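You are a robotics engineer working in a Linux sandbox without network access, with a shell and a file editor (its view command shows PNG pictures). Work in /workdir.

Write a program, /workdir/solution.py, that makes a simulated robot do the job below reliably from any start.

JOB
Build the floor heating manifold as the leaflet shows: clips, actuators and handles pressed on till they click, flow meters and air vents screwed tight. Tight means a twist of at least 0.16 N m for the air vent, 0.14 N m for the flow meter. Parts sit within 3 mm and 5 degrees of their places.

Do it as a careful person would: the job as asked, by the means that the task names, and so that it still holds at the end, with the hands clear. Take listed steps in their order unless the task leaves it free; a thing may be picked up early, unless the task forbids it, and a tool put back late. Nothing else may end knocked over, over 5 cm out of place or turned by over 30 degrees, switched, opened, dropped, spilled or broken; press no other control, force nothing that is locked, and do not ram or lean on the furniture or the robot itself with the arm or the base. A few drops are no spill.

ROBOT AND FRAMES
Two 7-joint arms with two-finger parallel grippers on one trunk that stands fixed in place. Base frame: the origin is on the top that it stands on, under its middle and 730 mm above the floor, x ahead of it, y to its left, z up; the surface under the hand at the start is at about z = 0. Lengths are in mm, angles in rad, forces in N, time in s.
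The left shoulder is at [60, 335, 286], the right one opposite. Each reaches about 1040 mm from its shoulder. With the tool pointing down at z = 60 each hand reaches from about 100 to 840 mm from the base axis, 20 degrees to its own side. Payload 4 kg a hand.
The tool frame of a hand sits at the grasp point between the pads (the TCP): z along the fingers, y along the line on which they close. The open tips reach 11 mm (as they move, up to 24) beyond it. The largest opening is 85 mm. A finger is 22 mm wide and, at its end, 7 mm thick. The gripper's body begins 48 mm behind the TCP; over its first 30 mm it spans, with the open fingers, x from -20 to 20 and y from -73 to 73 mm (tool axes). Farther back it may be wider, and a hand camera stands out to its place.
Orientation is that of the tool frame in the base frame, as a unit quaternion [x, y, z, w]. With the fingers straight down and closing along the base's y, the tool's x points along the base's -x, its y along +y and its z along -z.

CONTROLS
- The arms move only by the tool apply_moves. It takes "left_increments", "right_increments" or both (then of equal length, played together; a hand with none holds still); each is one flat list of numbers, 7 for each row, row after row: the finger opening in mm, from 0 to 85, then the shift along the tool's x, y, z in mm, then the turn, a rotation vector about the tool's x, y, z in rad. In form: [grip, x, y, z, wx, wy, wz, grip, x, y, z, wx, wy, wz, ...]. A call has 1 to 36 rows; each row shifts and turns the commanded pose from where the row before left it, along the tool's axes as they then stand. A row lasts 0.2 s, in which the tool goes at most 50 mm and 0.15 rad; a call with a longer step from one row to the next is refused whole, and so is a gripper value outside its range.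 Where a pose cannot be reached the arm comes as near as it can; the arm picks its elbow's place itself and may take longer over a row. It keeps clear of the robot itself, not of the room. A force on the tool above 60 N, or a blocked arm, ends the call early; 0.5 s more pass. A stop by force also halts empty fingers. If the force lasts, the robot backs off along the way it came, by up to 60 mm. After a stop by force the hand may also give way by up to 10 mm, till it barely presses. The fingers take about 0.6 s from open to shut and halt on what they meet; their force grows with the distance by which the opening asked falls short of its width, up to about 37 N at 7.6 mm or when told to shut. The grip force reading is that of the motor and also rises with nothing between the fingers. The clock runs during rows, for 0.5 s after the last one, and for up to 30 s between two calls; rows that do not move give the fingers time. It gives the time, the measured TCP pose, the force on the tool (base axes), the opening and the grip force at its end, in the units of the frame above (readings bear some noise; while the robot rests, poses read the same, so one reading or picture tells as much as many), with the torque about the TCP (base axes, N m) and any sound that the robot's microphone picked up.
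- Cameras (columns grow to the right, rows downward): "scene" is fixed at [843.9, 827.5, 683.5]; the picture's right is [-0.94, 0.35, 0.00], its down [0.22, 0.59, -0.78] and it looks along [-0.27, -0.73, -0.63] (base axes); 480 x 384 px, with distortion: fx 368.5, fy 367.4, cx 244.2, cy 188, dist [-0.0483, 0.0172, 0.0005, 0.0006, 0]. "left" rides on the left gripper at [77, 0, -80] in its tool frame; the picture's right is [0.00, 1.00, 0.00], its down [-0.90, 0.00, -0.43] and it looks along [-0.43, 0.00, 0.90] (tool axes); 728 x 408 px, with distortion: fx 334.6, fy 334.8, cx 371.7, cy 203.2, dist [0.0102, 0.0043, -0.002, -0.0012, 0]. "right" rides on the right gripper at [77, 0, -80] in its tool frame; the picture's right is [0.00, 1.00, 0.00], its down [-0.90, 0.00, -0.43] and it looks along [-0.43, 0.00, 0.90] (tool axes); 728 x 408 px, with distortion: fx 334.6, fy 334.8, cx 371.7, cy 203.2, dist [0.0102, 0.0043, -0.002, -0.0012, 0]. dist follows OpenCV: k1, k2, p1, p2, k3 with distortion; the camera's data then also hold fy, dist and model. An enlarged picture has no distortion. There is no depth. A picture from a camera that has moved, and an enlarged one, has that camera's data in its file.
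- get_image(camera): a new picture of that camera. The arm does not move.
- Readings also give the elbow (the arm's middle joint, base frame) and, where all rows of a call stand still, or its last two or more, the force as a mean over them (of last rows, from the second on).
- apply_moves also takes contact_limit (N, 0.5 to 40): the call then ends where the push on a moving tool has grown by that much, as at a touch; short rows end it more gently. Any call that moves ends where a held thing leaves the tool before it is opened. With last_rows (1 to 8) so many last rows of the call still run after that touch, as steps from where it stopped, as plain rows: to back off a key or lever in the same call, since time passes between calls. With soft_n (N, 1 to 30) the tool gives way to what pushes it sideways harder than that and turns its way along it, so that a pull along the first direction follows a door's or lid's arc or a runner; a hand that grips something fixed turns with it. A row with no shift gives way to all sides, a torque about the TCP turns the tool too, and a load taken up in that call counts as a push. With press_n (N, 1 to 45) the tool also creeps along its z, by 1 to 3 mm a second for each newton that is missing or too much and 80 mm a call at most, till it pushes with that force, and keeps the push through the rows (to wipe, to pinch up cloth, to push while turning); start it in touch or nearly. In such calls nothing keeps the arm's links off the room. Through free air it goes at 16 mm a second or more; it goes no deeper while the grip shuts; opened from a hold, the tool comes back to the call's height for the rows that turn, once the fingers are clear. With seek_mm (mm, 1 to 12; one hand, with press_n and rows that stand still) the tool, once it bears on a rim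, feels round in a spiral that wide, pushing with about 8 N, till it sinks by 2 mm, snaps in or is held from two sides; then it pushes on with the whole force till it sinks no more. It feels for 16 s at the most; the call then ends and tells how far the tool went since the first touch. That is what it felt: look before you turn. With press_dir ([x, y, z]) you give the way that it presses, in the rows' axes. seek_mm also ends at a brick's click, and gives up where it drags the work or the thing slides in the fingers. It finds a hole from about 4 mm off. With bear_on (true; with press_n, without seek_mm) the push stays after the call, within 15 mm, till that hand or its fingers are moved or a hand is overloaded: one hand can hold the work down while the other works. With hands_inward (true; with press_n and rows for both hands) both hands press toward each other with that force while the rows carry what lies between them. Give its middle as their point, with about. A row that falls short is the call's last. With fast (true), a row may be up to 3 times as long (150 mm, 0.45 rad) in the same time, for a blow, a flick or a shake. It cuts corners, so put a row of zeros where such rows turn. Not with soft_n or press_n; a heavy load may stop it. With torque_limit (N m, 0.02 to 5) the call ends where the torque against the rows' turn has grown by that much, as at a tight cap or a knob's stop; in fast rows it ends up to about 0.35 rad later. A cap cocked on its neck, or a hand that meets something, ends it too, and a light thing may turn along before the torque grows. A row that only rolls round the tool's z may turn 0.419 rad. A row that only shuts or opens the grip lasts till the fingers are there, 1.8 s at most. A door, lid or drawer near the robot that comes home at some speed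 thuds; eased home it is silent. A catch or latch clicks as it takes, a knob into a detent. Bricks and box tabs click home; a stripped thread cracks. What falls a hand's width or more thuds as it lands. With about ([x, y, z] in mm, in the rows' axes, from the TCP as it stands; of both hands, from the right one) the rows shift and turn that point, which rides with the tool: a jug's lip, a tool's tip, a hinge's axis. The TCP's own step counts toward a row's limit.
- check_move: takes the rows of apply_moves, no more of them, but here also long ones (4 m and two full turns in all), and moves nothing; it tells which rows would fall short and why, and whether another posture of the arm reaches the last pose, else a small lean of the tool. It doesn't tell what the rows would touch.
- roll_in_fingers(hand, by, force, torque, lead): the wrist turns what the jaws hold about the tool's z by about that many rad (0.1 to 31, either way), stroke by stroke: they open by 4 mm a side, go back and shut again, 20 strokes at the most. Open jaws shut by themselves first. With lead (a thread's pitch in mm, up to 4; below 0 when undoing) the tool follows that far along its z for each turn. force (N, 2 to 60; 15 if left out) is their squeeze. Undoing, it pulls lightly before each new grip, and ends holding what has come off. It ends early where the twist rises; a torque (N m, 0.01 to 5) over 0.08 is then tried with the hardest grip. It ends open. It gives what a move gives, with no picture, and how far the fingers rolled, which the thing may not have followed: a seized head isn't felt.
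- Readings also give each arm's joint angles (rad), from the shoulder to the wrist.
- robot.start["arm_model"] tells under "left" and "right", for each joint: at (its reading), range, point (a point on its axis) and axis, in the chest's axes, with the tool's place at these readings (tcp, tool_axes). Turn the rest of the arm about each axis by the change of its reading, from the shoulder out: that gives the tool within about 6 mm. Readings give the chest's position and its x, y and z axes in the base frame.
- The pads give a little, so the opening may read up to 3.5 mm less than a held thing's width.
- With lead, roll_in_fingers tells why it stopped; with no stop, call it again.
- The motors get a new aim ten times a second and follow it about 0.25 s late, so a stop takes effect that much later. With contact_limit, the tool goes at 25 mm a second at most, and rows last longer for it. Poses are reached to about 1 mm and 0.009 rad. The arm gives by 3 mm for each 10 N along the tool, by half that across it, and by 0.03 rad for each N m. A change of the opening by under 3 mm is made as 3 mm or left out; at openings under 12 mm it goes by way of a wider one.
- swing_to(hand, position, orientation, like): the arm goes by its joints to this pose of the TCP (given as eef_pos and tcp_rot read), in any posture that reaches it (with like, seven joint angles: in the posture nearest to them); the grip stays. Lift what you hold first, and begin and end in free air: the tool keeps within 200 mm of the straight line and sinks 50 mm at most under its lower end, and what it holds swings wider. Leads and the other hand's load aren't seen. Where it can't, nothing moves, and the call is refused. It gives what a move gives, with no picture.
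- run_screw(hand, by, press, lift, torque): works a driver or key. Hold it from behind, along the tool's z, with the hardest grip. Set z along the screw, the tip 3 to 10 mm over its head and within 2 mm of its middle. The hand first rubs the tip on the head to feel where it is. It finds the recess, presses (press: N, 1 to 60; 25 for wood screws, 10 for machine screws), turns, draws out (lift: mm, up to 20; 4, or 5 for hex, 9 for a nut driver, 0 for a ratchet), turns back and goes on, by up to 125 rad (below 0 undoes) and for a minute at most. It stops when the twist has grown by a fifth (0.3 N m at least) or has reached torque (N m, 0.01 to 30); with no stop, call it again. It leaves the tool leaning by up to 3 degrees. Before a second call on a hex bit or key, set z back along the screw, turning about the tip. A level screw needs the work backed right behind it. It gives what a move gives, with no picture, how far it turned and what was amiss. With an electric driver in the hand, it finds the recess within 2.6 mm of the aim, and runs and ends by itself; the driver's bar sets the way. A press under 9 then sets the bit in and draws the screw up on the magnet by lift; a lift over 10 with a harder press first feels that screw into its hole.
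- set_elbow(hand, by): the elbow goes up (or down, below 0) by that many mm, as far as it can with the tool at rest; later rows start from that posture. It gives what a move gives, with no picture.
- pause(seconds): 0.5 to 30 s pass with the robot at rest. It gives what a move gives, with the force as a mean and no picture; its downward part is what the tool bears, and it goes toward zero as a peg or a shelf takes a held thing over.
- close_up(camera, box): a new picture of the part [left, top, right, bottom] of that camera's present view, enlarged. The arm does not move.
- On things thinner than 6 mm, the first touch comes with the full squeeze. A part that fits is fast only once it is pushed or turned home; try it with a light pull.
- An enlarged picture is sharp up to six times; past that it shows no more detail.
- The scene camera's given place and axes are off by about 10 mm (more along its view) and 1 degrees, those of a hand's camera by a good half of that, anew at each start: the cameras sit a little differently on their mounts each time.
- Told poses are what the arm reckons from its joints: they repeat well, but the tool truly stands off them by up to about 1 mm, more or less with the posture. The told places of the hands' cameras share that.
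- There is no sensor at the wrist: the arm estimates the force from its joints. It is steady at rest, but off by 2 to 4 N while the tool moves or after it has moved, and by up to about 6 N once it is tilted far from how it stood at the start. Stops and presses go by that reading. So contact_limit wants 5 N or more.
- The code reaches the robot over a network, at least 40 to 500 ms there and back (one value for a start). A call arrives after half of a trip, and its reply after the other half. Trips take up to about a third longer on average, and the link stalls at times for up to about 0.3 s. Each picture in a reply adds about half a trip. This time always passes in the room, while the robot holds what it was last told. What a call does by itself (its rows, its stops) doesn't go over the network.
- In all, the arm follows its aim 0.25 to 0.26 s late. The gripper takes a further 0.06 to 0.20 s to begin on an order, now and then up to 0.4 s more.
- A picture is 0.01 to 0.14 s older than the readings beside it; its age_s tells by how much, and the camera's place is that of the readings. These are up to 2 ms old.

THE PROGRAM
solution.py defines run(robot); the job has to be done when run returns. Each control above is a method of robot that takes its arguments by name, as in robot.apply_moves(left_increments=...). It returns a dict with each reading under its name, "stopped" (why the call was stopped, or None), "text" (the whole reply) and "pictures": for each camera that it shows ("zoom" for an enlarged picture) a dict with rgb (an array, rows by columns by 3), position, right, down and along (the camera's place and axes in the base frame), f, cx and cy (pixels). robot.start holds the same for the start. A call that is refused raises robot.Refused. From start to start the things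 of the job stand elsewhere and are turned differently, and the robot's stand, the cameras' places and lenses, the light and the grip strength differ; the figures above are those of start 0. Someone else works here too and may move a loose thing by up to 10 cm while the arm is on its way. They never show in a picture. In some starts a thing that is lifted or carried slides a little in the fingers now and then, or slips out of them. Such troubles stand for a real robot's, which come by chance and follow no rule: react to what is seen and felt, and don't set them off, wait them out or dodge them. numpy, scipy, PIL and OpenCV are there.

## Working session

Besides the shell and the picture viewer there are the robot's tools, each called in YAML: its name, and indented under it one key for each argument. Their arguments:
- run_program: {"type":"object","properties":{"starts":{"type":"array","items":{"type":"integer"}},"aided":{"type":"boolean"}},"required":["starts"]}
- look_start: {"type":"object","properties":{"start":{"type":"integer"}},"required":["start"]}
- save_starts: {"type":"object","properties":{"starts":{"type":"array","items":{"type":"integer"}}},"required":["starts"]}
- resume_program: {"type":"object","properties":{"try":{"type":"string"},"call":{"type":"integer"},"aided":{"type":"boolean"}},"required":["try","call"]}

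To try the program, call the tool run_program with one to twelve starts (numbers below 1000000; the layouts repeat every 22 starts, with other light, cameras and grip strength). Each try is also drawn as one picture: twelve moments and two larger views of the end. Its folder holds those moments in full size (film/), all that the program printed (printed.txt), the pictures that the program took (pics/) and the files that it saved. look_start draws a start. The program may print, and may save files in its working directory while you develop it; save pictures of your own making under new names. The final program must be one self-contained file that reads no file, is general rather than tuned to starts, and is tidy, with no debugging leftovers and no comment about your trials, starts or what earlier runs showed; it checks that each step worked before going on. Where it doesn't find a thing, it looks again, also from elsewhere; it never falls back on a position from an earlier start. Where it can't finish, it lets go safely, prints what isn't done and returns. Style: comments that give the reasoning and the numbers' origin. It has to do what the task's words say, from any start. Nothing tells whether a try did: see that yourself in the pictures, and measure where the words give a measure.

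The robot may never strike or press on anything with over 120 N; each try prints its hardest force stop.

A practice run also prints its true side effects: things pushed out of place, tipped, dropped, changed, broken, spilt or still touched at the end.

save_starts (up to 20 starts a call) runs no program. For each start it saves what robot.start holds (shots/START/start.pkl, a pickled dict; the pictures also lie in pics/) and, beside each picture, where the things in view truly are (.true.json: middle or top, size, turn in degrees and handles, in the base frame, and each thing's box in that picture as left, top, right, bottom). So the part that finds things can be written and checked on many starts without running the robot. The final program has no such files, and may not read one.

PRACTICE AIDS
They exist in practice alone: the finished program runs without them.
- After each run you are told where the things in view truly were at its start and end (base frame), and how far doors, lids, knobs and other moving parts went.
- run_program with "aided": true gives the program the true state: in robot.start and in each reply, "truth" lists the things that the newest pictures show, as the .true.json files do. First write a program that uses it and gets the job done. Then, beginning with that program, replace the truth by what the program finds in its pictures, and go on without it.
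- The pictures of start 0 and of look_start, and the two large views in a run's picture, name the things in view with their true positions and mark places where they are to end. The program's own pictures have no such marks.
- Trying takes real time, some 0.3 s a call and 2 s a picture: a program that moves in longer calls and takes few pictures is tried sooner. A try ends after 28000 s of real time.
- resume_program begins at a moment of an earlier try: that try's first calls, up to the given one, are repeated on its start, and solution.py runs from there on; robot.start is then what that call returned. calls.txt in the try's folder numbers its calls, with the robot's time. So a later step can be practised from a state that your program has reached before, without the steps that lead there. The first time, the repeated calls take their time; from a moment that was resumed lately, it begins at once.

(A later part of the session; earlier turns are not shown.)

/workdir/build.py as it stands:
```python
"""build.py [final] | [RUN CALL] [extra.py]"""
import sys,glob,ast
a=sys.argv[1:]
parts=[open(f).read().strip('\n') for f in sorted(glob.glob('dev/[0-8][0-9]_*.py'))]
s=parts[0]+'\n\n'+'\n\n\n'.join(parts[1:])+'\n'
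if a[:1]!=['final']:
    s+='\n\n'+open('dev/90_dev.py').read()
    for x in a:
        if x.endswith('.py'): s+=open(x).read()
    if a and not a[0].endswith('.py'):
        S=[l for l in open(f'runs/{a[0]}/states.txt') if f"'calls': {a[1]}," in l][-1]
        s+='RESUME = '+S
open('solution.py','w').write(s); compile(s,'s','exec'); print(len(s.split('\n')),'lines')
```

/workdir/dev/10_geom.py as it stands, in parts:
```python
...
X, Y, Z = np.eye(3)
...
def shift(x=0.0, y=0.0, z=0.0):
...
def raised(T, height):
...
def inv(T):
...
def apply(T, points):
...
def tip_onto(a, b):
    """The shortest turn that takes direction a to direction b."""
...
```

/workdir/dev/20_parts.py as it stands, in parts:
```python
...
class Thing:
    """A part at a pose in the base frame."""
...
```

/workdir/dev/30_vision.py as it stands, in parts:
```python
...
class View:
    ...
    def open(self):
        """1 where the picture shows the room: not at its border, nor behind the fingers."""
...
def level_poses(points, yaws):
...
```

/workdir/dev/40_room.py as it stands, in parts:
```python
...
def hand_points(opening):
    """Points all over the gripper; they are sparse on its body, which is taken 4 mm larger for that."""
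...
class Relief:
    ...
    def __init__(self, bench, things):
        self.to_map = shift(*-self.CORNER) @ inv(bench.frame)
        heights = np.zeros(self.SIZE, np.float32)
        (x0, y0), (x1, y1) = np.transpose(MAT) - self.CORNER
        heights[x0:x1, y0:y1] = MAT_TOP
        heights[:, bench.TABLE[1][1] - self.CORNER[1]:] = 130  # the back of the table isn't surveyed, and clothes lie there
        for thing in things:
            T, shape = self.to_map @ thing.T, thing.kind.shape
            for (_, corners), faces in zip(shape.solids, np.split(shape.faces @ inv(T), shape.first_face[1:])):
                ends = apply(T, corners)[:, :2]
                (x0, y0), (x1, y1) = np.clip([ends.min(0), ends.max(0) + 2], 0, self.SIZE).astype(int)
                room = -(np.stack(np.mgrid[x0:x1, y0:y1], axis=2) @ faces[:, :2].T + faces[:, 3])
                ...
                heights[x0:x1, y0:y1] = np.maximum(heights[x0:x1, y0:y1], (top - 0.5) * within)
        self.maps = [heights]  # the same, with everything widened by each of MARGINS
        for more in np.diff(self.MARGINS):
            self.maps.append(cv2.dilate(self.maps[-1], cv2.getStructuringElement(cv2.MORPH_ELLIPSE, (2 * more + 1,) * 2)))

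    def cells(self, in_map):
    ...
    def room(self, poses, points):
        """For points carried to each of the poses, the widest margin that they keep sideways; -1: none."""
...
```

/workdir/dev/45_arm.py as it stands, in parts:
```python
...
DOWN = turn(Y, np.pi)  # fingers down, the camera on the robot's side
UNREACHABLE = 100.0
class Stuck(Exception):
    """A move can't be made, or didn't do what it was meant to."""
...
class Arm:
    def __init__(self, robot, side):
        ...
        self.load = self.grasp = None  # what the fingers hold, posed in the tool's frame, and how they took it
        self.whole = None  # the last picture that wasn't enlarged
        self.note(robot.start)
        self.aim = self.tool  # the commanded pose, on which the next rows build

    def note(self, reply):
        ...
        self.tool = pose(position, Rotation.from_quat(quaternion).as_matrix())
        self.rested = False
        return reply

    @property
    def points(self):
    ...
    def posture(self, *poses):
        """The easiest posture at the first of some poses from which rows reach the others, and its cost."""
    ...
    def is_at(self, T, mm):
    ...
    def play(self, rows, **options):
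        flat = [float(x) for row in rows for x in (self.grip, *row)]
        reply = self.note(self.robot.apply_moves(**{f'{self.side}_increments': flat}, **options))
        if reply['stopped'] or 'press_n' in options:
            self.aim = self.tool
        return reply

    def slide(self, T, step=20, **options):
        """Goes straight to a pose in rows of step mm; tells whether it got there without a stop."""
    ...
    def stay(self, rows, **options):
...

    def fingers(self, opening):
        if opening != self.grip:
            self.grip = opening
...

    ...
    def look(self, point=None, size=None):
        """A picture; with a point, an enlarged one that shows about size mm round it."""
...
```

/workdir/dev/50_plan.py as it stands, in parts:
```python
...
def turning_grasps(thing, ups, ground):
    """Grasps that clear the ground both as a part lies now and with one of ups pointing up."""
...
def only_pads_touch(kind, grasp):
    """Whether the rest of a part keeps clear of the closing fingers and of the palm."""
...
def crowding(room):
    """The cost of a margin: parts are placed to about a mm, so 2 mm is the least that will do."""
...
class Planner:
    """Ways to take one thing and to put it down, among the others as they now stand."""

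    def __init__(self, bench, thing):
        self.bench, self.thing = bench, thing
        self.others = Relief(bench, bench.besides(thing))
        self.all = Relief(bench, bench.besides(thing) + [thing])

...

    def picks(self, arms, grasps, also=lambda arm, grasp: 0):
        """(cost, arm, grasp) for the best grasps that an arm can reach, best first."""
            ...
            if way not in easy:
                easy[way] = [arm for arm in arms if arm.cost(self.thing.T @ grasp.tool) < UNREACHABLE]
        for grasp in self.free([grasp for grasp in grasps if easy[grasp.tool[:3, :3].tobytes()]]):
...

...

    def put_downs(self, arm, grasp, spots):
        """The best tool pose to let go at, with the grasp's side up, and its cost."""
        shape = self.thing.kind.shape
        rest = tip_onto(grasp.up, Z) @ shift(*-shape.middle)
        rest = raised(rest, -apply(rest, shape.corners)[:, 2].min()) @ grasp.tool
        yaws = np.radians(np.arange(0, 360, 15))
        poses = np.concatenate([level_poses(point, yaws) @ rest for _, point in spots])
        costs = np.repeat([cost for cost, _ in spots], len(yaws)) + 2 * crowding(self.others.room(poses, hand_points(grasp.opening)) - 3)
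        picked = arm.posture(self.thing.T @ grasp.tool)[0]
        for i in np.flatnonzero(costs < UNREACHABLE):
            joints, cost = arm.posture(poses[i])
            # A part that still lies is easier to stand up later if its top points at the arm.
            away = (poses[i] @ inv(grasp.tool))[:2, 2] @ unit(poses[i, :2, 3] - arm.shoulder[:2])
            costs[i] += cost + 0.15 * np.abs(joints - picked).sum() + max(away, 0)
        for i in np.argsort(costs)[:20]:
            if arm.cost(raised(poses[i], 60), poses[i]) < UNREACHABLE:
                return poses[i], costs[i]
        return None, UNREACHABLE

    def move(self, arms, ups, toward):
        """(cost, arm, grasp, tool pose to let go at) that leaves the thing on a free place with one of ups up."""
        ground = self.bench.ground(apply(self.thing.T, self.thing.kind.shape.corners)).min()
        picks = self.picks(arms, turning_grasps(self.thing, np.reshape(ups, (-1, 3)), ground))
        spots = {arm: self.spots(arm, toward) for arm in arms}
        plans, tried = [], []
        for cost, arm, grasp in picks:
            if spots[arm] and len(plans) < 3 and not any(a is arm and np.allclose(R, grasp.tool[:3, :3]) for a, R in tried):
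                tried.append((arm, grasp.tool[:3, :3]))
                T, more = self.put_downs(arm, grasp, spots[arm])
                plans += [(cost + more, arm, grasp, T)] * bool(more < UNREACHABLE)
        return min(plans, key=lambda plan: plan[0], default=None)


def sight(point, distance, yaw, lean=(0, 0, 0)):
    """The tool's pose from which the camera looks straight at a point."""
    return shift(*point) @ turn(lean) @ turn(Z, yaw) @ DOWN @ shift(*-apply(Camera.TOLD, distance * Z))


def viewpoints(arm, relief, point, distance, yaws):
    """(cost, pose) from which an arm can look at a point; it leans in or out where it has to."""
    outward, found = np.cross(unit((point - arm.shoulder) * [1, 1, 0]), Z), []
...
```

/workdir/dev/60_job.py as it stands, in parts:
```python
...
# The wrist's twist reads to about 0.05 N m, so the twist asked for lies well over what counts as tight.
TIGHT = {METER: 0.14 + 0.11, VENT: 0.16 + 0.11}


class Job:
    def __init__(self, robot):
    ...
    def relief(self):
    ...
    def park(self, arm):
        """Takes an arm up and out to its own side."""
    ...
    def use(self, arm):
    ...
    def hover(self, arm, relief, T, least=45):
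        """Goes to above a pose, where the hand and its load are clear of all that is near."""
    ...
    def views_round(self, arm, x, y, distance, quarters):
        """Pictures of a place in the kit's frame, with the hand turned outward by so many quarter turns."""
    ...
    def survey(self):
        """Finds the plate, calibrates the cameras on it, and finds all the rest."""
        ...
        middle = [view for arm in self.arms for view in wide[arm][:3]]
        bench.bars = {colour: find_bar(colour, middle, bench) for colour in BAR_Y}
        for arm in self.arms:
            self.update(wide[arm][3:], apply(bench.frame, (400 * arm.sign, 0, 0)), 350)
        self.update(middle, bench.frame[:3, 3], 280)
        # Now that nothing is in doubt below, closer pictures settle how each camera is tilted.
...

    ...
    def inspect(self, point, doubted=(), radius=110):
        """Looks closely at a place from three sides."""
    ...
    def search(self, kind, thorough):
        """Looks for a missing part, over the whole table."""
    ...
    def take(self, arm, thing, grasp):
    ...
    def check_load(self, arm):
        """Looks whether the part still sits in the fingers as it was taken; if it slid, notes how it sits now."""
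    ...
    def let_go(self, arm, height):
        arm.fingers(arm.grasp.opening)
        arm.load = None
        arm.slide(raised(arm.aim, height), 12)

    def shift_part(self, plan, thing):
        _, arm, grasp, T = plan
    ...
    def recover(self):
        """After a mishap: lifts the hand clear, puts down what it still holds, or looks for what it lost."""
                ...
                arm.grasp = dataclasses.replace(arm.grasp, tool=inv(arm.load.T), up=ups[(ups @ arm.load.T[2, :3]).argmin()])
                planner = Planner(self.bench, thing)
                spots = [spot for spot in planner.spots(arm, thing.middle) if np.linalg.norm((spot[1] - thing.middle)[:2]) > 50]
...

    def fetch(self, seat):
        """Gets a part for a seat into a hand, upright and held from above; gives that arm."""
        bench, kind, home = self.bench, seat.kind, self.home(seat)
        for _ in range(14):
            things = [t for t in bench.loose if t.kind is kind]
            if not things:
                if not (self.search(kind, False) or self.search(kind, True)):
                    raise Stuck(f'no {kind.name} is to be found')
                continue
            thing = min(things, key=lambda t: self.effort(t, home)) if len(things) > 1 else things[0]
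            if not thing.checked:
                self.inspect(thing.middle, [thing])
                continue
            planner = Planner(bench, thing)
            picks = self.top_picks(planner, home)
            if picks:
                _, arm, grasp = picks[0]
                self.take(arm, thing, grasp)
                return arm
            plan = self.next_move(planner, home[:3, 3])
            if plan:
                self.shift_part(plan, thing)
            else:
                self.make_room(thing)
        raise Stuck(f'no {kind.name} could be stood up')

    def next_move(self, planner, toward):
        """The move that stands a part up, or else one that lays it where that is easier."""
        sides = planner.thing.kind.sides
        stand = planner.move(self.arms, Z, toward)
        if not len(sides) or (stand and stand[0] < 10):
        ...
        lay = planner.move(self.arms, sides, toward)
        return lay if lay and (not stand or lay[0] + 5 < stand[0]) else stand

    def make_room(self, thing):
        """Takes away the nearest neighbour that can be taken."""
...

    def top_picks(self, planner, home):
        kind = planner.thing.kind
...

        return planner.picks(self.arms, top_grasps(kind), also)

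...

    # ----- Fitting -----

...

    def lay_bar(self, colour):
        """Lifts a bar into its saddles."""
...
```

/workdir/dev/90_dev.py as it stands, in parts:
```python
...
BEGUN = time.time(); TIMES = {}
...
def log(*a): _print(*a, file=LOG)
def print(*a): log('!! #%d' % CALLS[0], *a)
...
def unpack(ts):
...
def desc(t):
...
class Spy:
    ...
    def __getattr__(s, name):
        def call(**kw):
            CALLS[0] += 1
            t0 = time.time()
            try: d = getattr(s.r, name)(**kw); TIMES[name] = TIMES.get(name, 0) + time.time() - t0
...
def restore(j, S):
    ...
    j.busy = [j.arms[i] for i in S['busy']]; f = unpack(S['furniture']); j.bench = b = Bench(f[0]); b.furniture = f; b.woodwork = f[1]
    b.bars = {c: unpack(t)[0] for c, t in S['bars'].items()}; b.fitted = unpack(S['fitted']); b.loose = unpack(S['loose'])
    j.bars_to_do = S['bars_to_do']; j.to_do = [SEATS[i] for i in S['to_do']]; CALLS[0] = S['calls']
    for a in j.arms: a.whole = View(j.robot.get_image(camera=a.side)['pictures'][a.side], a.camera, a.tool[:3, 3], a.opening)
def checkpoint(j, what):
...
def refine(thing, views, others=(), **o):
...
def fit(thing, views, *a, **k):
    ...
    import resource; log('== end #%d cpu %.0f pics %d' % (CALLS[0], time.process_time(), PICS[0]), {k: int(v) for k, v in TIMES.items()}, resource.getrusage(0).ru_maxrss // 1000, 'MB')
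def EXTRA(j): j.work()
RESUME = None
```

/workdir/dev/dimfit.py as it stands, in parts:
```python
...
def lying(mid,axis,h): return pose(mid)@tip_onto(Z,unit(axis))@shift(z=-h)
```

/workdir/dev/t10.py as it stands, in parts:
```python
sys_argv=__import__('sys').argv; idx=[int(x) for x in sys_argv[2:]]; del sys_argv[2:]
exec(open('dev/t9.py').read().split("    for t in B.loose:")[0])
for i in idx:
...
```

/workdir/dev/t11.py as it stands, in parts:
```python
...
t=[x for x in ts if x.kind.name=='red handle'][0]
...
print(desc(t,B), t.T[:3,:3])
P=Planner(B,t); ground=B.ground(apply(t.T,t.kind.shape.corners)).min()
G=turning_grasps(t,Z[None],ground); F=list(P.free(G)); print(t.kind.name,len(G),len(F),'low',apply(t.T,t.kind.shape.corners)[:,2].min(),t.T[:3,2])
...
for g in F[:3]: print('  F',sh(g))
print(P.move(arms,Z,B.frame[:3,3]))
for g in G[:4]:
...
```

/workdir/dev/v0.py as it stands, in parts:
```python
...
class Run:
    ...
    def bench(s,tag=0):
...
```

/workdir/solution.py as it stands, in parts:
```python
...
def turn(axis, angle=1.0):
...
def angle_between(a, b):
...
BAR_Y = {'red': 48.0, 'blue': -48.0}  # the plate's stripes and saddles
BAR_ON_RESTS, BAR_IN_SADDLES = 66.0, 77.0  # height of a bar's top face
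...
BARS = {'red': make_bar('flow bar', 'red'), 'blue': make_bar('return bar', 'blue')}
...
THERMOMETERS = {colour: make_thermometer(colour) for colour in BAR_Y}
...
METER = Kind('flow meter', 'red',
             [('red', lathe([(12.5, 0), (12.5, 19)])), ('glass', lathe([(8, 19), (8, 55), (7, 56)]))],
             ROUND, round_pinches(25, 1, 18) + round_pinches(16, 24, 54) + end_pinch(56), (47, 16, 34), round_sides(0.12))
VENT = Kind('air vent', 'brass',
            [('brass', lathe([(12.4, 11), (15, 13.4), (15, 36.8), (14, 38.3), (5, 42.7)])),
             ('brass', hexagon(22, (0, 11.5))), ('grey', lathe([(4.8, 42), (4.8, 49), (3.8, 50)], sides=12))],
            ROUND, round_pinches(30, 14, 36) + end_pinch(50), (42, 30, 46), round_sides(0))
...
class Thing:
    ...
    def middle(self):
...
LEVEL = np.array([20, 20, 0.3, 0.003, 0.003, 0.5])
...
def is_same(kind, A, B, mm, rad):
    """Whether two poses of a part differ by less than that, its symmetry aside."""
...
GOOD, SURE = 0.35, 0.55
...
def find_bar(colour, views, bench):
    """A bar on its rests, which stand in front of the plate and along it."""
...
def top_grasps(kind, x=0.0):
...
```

```bash
cd /workdir; python3 - <<'E'
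import re
def sub(f,a,b,n=1):
    s=open(f).read(); assert s.count(a)>=1,(f,a); open(f,'w').write(s.replace(a,b) if n==0 else s.replace(a,b,n))
sub('dev/40_room.py','''        self.maps = [heights]  # the same, with everything widened by each of MARGINS
        for more in np.diff(self.MARGINS):
            self.maps.append(cv2.dilate(self.maps[-1], cv2.getStructuringElement(cv2.MORPH_ELLIPSE, (2 * more + 1,) * 2)))
''','''        self.maps = []  # the heights with everything widened by each of MARGINS
        for more in np.diff(self.MARGINS, prepend=0):
            heights = cv2.dilate(heights, cv2.getStructuringElement(cv2.MORPH_ELLIPSE, (2 * more + 1,) * 2))
            self.maps.append(heights.astype(np.float16))
''')
sub('dev/50_plan.py','''    def __init__(self, bench, thing):
        self.bench, self.thing = bench, thing
''','''    def __init__(self, bench, arms, thing):
        self.bench, self.arms, self.thing = bench, arms, thing
''')
s=open('dev/50_plan.py').read()
s=s.replace("def picks(self, arms, grasps,","def picks(self, grasps,").replace("[arm for arm in arms if arm.cost(self.thing.T","[arm for arm in self.arms if arm.cost(self.thing.T")
a=s.index("    def put_downs("); b=s.index("def sight(")
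s=s[:a]+'''    def put_downs(self, arm, grasp, spots):
        """The best tool pose to let go at, with the grasp's side up, and its cost."""
        kind = self.thing.kind
        rest = tip_onto(grasp.up, Z) @ shift(*-kind.shape.middle)
        rest = raised(rest, -apply(rest, kind.shape.corners)[:, 2].min())
        yaws = np.radians(np.arange(0, 360, 15))
        poses = np.concatenate([level_poses(point, yaws) @ rest for _, point in spots])
        tools = poses @ grasp.tool
        costs = np.repeat([cost for cost, _ in spots], len(yaws)) + 2 * crowding(self.others.room(tools, hand_points(grasp.opening)) - 3)
        picked = arm.posture(self.thing.T @ grasp.tool)[0]
        for i in np.flatnonzero(costs < UNREACHABLE):
            joints, cost = arm.posture(tools[i])
            costs[i] += cost + 0.15 * np.abs(joints - picked).sum()
        if grasp.up[2] < 0.9:
            costs[costs < UNREACHABLE] += self.standing_up(Thing(kind, rest), poses[costs < UNREACHABLE])
        for i in np.argsort(costs)[:20]:
            if costs[i] < UNREACHABLE and arm.cost(raised(tools[i], 60), tools[i]) < UNREACHABLE:
                return tools[i], costs[i]
        return None, UNREACHABLE

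    def standing_up(self, lying, poses):
        """For poses in which a part lies on one and the same side, the cost of taking it again to stand it up."""
        costs, tried = np.full(len(poses), UNREACHABLE), []
        for grasp in turning_grasps(lying, Z[None], 0) if len(poses) else ():
            if len(tried) < 6 and not any(np.allclose(R, grasp.tool[:3, :3]) for R in tried) and only_pads_touch(lying.kind, grasp):
                tried.append(grasp.tool[:3, :3])
                tools = poses @ grasp.tool
                more = grasp.cost + crowding(self.others.room(tools, hand_points(grasp.opening)) - 3)
                for i in np.flatnonzero(more < costs):
                    costs[i] = min(costs[i], more[i] + min(arm.cost(tools[i]) for arm in self.arms))
        return costs

    def move(self, ups, toward):
        """(cost, arm, grasp, tool pose to let go at) that leaves the thing on a free place with one of ups up."""
        ground = self.bench.ground(apply(self.thing.T, self.thing.kind.shape.corners)).min()
        picks = self.picks(turning_grasps(self.thing, np.reshape(ups, (-1, 3)), ground))
        spots = {arm: self.spots(arm, toward) for arm in self.arms}
        plans, tried = [], []
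        for cost, arm, grasp in picks:
            if spots[arm] and len(plans) < 3 and len(tried) < 12 and not any(a is arm and np.allclose(R, grasp.tool[:3, :3]) for a, R in tried):
                tried.append((arm, grasp.tool[:3, :3]))
                T, more = self.put_downs(arm, grasp, spots[arm])
                plans += [(cost + more, arm, grasp, T)] * bool(more < UNREACHABLE)
        return min(plans, key=lambda plan: plan[0], default=None)


'''+s[b:]
open('dev/50_plan.py','w').write(s)
s=open('dev/60_job.py').read()
s=s.replace("Planner(self.bench, ","Planner(self.bench, self.arms, ").replace("Planner(bench, thing)","Planner(bench, self.arms, thing)")
s=s.replace("planner.move(self.arms, ","planner.move(").replace("planner.picks(self.arms, ","planner.picks(").replace("lay[0] + 5 <","lay[0] + 4 <")
open('dev/60_job.py','w').write(s)
s=open('dev/t9.py').read().replace("Planner(B,t)","Planner(B,arms,t)").replace("picks(arms,","picks(").replace("move(arms,","move("); open('dev/t9.py','w').write(s)
s=open('dev/t10.py').read().replace("Planner(B,t)","Planner(B,arms,t)"); open('dev/t10.py','w').write(s)
s=open('dev/t11.py').read().split("P=Planner")[0]+'''
for k in range(3):
    t0=time.time(); P=Planner(B,arms,t); st=P.move(Z,B.frame[:3,3]); la=P.move(t.kind.sides,B.frame[:3,3])
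    print(st and st[0], la and la[0], time.time()-t0)
    t.T=la[3]@inv(la[2].tool); print(desc(t,B),t.T[:3,2])
'''
open('dev/t11.py','w').write(s)
E
OMP_NUM_THREADS=1 python3 dev/t11.py
```

```text
red handle[-322.3 -119.9   23.5] t90 q0.82 [[ 0.87 -0.   -0.5 ]
 [ 0.5  -0.    0.87]
 [-0.   -1.   -0.  ]]
None 5.369328382457569 1.9615628719329834
red handle[-320.  -120.    23.5] t90 q0.82 [-1.  0.  0.]
5.870843115248995 5.203458540635265 1.9519352912902832
red handle[-320.  -120.    23.5] t90 q0.82 [-1.  0.  0.]
5.870843115248995 5.203458540635265 1.9628746509552002
red handle[-320.  -120.    23.5] t90 q0.82 [-1.  0.  0.]
```

```bash
cd /workdir; python3 - <<'E'
def sub(f,a,b):
    s=open(f).read(); assert s.count(a)==1,(f,a,s.count(a)); open(f,'w').write(s.replace(a,b))
A='dev/45_arm.py'; J='dev/60_job.py'
sub(A,'''        self.whole = None  # the last picture that wasn't enlarged
''','''        self.whole = None  # the last picture that wasn't enlarged
        self.clicked = False  # whether a click was heard since this was last cleared
''')
sub(A,'''        self.rested = False
        return reply
''','''        self.rested = False
        self.clicked |= any(sound in str(reply.get('heard')) for sound in ('snap', 'click'))
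        return reply
''')
sub(A,'''        reply = self.note(self.robot.apply_moves(**{f'{self.side}_increments': flat}, **options))
''','''        try:
            reply = self.note(self.robot.apply_moves(**{f'{self.side}_increments': flat}, **options))
        except self.robot.Refused as why:
            self.aim = self.tool
            raise Stuck(f'a move was refused: {why}')
''')
sub(A,'''    def fingers(self, opening):''','''    def roll(self, angle, **options):
        """Turns what the fingers hold, stroke by stroke; tells whether that ended at a stop.  They end open."""
        reply = self.note(self.robot.roll_in_fingers(hand=self.side, by=angle, force=20, **options))
        self.aim = self.tool
        return bool(reply['stopped'])

    def fingers(self, opening):''')
sub(J,'''        arm.fingers(arm.grasp.opening)
        arm.load = None
''','''        arm.fingers(arm.grasp.opening)
        arm.load = None
        if not arm.is_at(arm.aim, 1.2):  # what was left of a push has let the tool spring forward
            arm.aim = arm.tool
''')
s=open(J).read()
a=s.index("    def fetch(self"); b=s.index("    def next_move(")
s=s[:a]+'''    def fetch(self, seat):
        """Gets a part for a seat into a hand, upright and held from above; gives that arm."""
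        bench, kind = self.bench, seat.kind
        for _ in range(12):
            things = [t for t in bench.loose if t.kind is kind]
            if not things:
                if not (self.search(kind, False) or self.search(kind, True)):
                    raise Stuck(f'no {kind.name} is to be found')
                continue
            thing = min(things, key=lambda t: self.effort(t, seat)) if len(things) > 1 else things[0]
            if not thing.checked:
                self.inspect(thing.middle, [thing])
                continue
            planner = Planner(bench, self.arms, thing)
            picks = self.top_picks(planner, seat)
            if picks:
                _, arm, grasp = picks[0]
                self.take(arm, thing, grasp)
                return arm
            plan = self.next_move(planner, self.home(seat)[:3, 3])
            if plan:
                self.shift_part(plan, thing)
            else:
                self.make_room(thing)
        raise Stuck(f'no {kind.name} could be stood up')

'''+s[b:]
a=s.index("    def top_picks(self"); b=s.index("    # ----- Fitting")
s=s[:a]+'''    def top_picks(self, planner, seat):
        def also(arm, grasp):
            T = planner.thing.T @ grasp.tool
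            turning = np.abs(arm.posture(T)[0] - arm.joints).sum()
            return self.tool_at_seat(arm, T, seat)[0] + 0.05 * turning + 0.6 * (arm not in self.busy)

        return planner.picks(top_grasps(seat.kind), also) if planner.thing.tilt < 0.45 else []

    def tool_at_seat(self, arm, taken, seat):
        """The cost and the pose of holding a part at its seat, closing across the bar; a dial keeps its turn."""
        weight = 10 if seat.kind in THERMOMETERS.values() else 0.1
        poses = [self.home(seat) @ shift(z=seat.kind.hold[0]) @ turn(Z, a) @ DOWN for a in (0, np.pi)]
        return min(((arm.cost(raised(T, 60), T) + weight * angle_between(T[:3, 0], taken[:3, 0]), T) for T in poses), key=lambda o: o[0])

    def effort(self, thing, seat):
        """About how hard a part is to get at; one that has just been checked is preferred, a doubtful one isn't."""
        planner = Planner(self.bench, self.arms, thing)
        plan = (0,) if self.top_picks(planner, seat) else planner.move(Z, self.home(seat)[:3, 3]) or (20 + thing.tilt,)
        return plan[0] + 100 * max(SURE - thing.quality, 0) - 3 * thing.checked

'''+s[b:]
a=s.index("    def lay_bar(self")
s=s[:a]+'''    def take_bar(self, colour, home):
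        bar = self.bench.bars[colour]
        if not bar.checked:
            views = self.views_round(self.use(self.busy[0]), 0, -80, 400, (0, 1, 2))
            refine(bar, views, spreads=(8, 5, 3, 2, 1.2, 0.8, 0.5))
            bar = self.bench.bars[colour] = max(bar, find_bar(colour, views, self.bench), key=lambda t: t.quality)
        # The valve puts the bar's balance 28 mm off its middle.
        options = [(arm.cost(bar.T @ grasp.tool, raised(home @ grasp.tool, 60), home @ grasp.tool) - (arm in self.busy), arm, grasp)
                   for arm in self.arms for grasp in top_grasps(bar.kind, -28)]
        _, arm, grasp = min(options, key=lambda option: option[0])
        self.take(arm, bar, grasp)
        return arm

    def lay_bar(self, colour):
        """Lifts a bar into its saddles."""
        home = self.bench.frame @ shift(0, BAR_Y[colour], BAR_IN_SADDLES)
        arm = next((arm for arm in self.arms if arm.load), None) or self.take_bar(colour, home)
        bar, T = self.bench.bars[colour], home @ arm.grasp.tool
        arm.slide(raised(T, 40), 25)  # its underside clears the saddles' cheeks from 18 mm on
        if not arm.holds:
            raise Stuck(f'the {bar.kind.name} slipped out of the fingers')
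        arm.slide(raised(T, -5), 2.5, contact_limit=8)
        arm.slide(raised(arm.aim, -1))
        self.let_go(arm, 90)
        bar.T = home
        refine(bar, [arm.look()], doubt=LEVEL, spreads=(5, 3, 2, 1.2, 0.8, 0.5))
        if bar.quality < GOOD or not is_same(bar.kind, bar.T, home, 1.8, 0.02):
            raise Stuck(f'the {bar.kind.name} lies off its place')

    def seat_in(self, view, seat, part):
        """A seat's pose as one picture shows it, which takes out the arm's error in that posture."""
        bar = Thing(BARS[seat.bar], self.bench.bars[seat.bar].T)
        fit(bar, [view], (1.5, 1, 0.7, 0.5, 0.5), np.array([1, 1, 0.2, 0.001, 0.001, 0.002]), self.bench.fitted + [part])
        return bar.T @ shift(seat.x, 0, seat.height)

    def mount(self, arm, seat):
        """Puts the part in a hand on its seat and makes it fast."""
        bench, kind, load, home = self.bench, seat.kind, arm.load, self.home(seat)
        load.T = load.T @ arm.grasp.tool @ inv(top_grasps(kind)[0].tool)  # the same pose, but for the part's symmetry
        arm.grasp = top_grasps(kind)[0]
        T = self.tool_at_seat(arm, arm.aim, seat)[1]
        spin = inv(home) @ T @ inv(arm.grasp.tool)
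        height = self.hover(arm, self.relief(), T, 30)
        self.check_load(arm)
        T = self.seat_in(arm.look(home[:3, 3], 150), seat, Thing(kind, arm.tool @ load.T)) @ spin @ inv(load.T)
        arm.clicked = False
        arm.slide(raised(T, height - 10), 5)
        arm.slide(raised(T, -2), 1.6, contact_limit=5)
        if not arm.holds:
            raise Stuck(f'the {kind.name} slipped out of the fingers')
        if kind in TIGHT:
            self.screw(arm, T, TIGHT[kind])
        elif kind in THERMOMETERS.values():
            self.seek(arm, T, 2.5)
        else:
            self.press(arm, T)
        self.let_go(arm, height + 5)
        view = arm.look(home[:3, 3], 150)
        part = Thing(kind, self.seat_in(view, seat, Thing(kind, home)))
        refine(part, [view], bench.fixed, doubt=np.array([0.5, 0.5, 3, 0.03, 0.03, 0.1]))
        bench.fitted.append(Thing(kind, home))

    def seek(self, arm, T, gap):
        """Feels for the seat if the part has touched more than gap mm above its place."""
        if arm.tool[2, 3] > T[2, 3] + gap:
            arm.stay(3, press_n=9, seek_mm=4)
            arm.stay(3, press_n=2)
            if arm.tool[2, 3] > T[2, 3] + gap:
                raise Stuck(f'the {arm.load.kind.name} does not find its seat')

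    def press(self, arm, T):
        """Presses a part on, harder and harder, till it clicks."""
        self.seek(arm, T, 3.5)
        for force in (25, 36, 45):
            if not arm.clicked:
                arm.stay(5, press_n=force)
        if not arm.clicked:  # the force reads up to 4 N high; 3 mm more of the arm's give make 10 N
            arm.play([(0, 0, 1, 0, 0, 0)] * 3 + [np.zeros(6)] * 2)
        arm.stay(5, press_n=2)
        if not arm.clicked:
            raise Stuck(f'the {arm.load.kind.name} does not click')

    def screw(self, arm, T, torque):
        """Turns a part till the twist rises to torque; its thread has three turns of 1.5 mm."""
        self.seek(arm, T, 6.5)
        tight = any(arm.roll(31, torque=torque, lead=1.5) for _ in range(3))
        if not tight or abs(arm.tool[2, 3] - T[2, 3]) > 2:
            print('SCREW', tight, arm.tool[2, 3] - T[2, 3])

    def persist(self, what, step):
        """Does a step, with new attempts after mishaps."""
        for attempt in range(ATTEMPTS):
            try:
                if attempt:
                    self.recover()
                return step()
            except Stuck as why:
                print(f'{what}: {why}')
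        raise Stuck(f'{what}: gave up')

    def work(self):
        if not self.bench:
            self.persist('survey', self.survey)
        for colour in list(self.bars_to_do):
            self.persist(BARS[colour].name, lambda: self.lay_bar(colour))
            self.bars_to_do.remove(colour)
        for seat in list(self.to_do):
            self.persist(seat, lambda: self.mount(self.fetch(seat), seat))
            self.to_do.remove(seat)

    def leave(self):
        """Puts down what a hand may still hold, and takes both hands away."""
        with contextlib.suppress(Stuck):
            if any(arm.load for arm in self.arms):
                self.recover()
        for arm in self.arms:
            with contextlib.suppress(Stuck):
                self.park(arm)


def run(robot):
    job = Job(robot)
    try:
        job.work()
    except Stuck as why:
        print(why)
    job.leave()
    undone = [BARS[colour].name for colour in job.bars_to_do] + [str(seat) for seat in job.to_do]
    print('Not done: ' + '; '.join(undone) if undone else 'The manifold is built.')
'''
s=s.replace('''TIGHT = {METER: 0.14 + 0.11, VENT: 0.16 + 0.11}
''','''TIGHT = {METER: 0.14 + 0.11, VENT: 0.16 + 0.11}
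ATTEMPTS = 7  # at each step
''')
s=s.replace('''        bench.bars = {colour: find_bar(colour, middle, bench) for colour in BAR_Y}
''','''        bench.bars = {colour: find_bar(colour, middle, bench) for colour in BAR_Y}
        for bar in bench.bars.values():
            bar.checked = bar.quality > GOOD
''')
open(J,'w').write(s)
D='dev/90_dev.py'
sub(D,'''def EXTRA(j): j.work()
''','''ATTEMPTS = 4; CAP = 100 * 60
class TimeUp(Exception): pass
def EXTRA(j):
    if not j.bench: j.survey()
    for colour in list(j.bars_to_do):
        j.persist(BARS[colour].name, lambda: j.lay_bar(colour)); j.bars_to_do.remove(colour)
    fails = 0
    for seat in list(j.to_do):
        try:
            j.persist(seat, lambda: j.mount(j.fetch(seat), seat)); j.to_do.remove(seat)
        except Stuck as e:
            print('GAVE UP', e); fails += 1
            if fails > 2: break
            j.recover()
    j.leave(); log('LEFT', [str(s) for s in j.to_do])
''')
sub(D,'''            CALLS[0] += 1
''','''            if time.time() - BEGUN > CAP: raise TimeUp()
            CALLS[0] += 1
''')
sub(D,'''    b.bars = {c: unpack(t)[0] for c, t in S['bars'].items()}; b.fitted''','''    b.bars = {c: unpack(t)[0] for c, t in S['bars'].items()}
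    for t in b.bars.values(): t.checked = True
    b.fitted''')
E
python3 build.py && python3 -m pyflakes solution.py 2>&1 | head
```

```text
1909 lines
python3.13: No module named pyflakes
```

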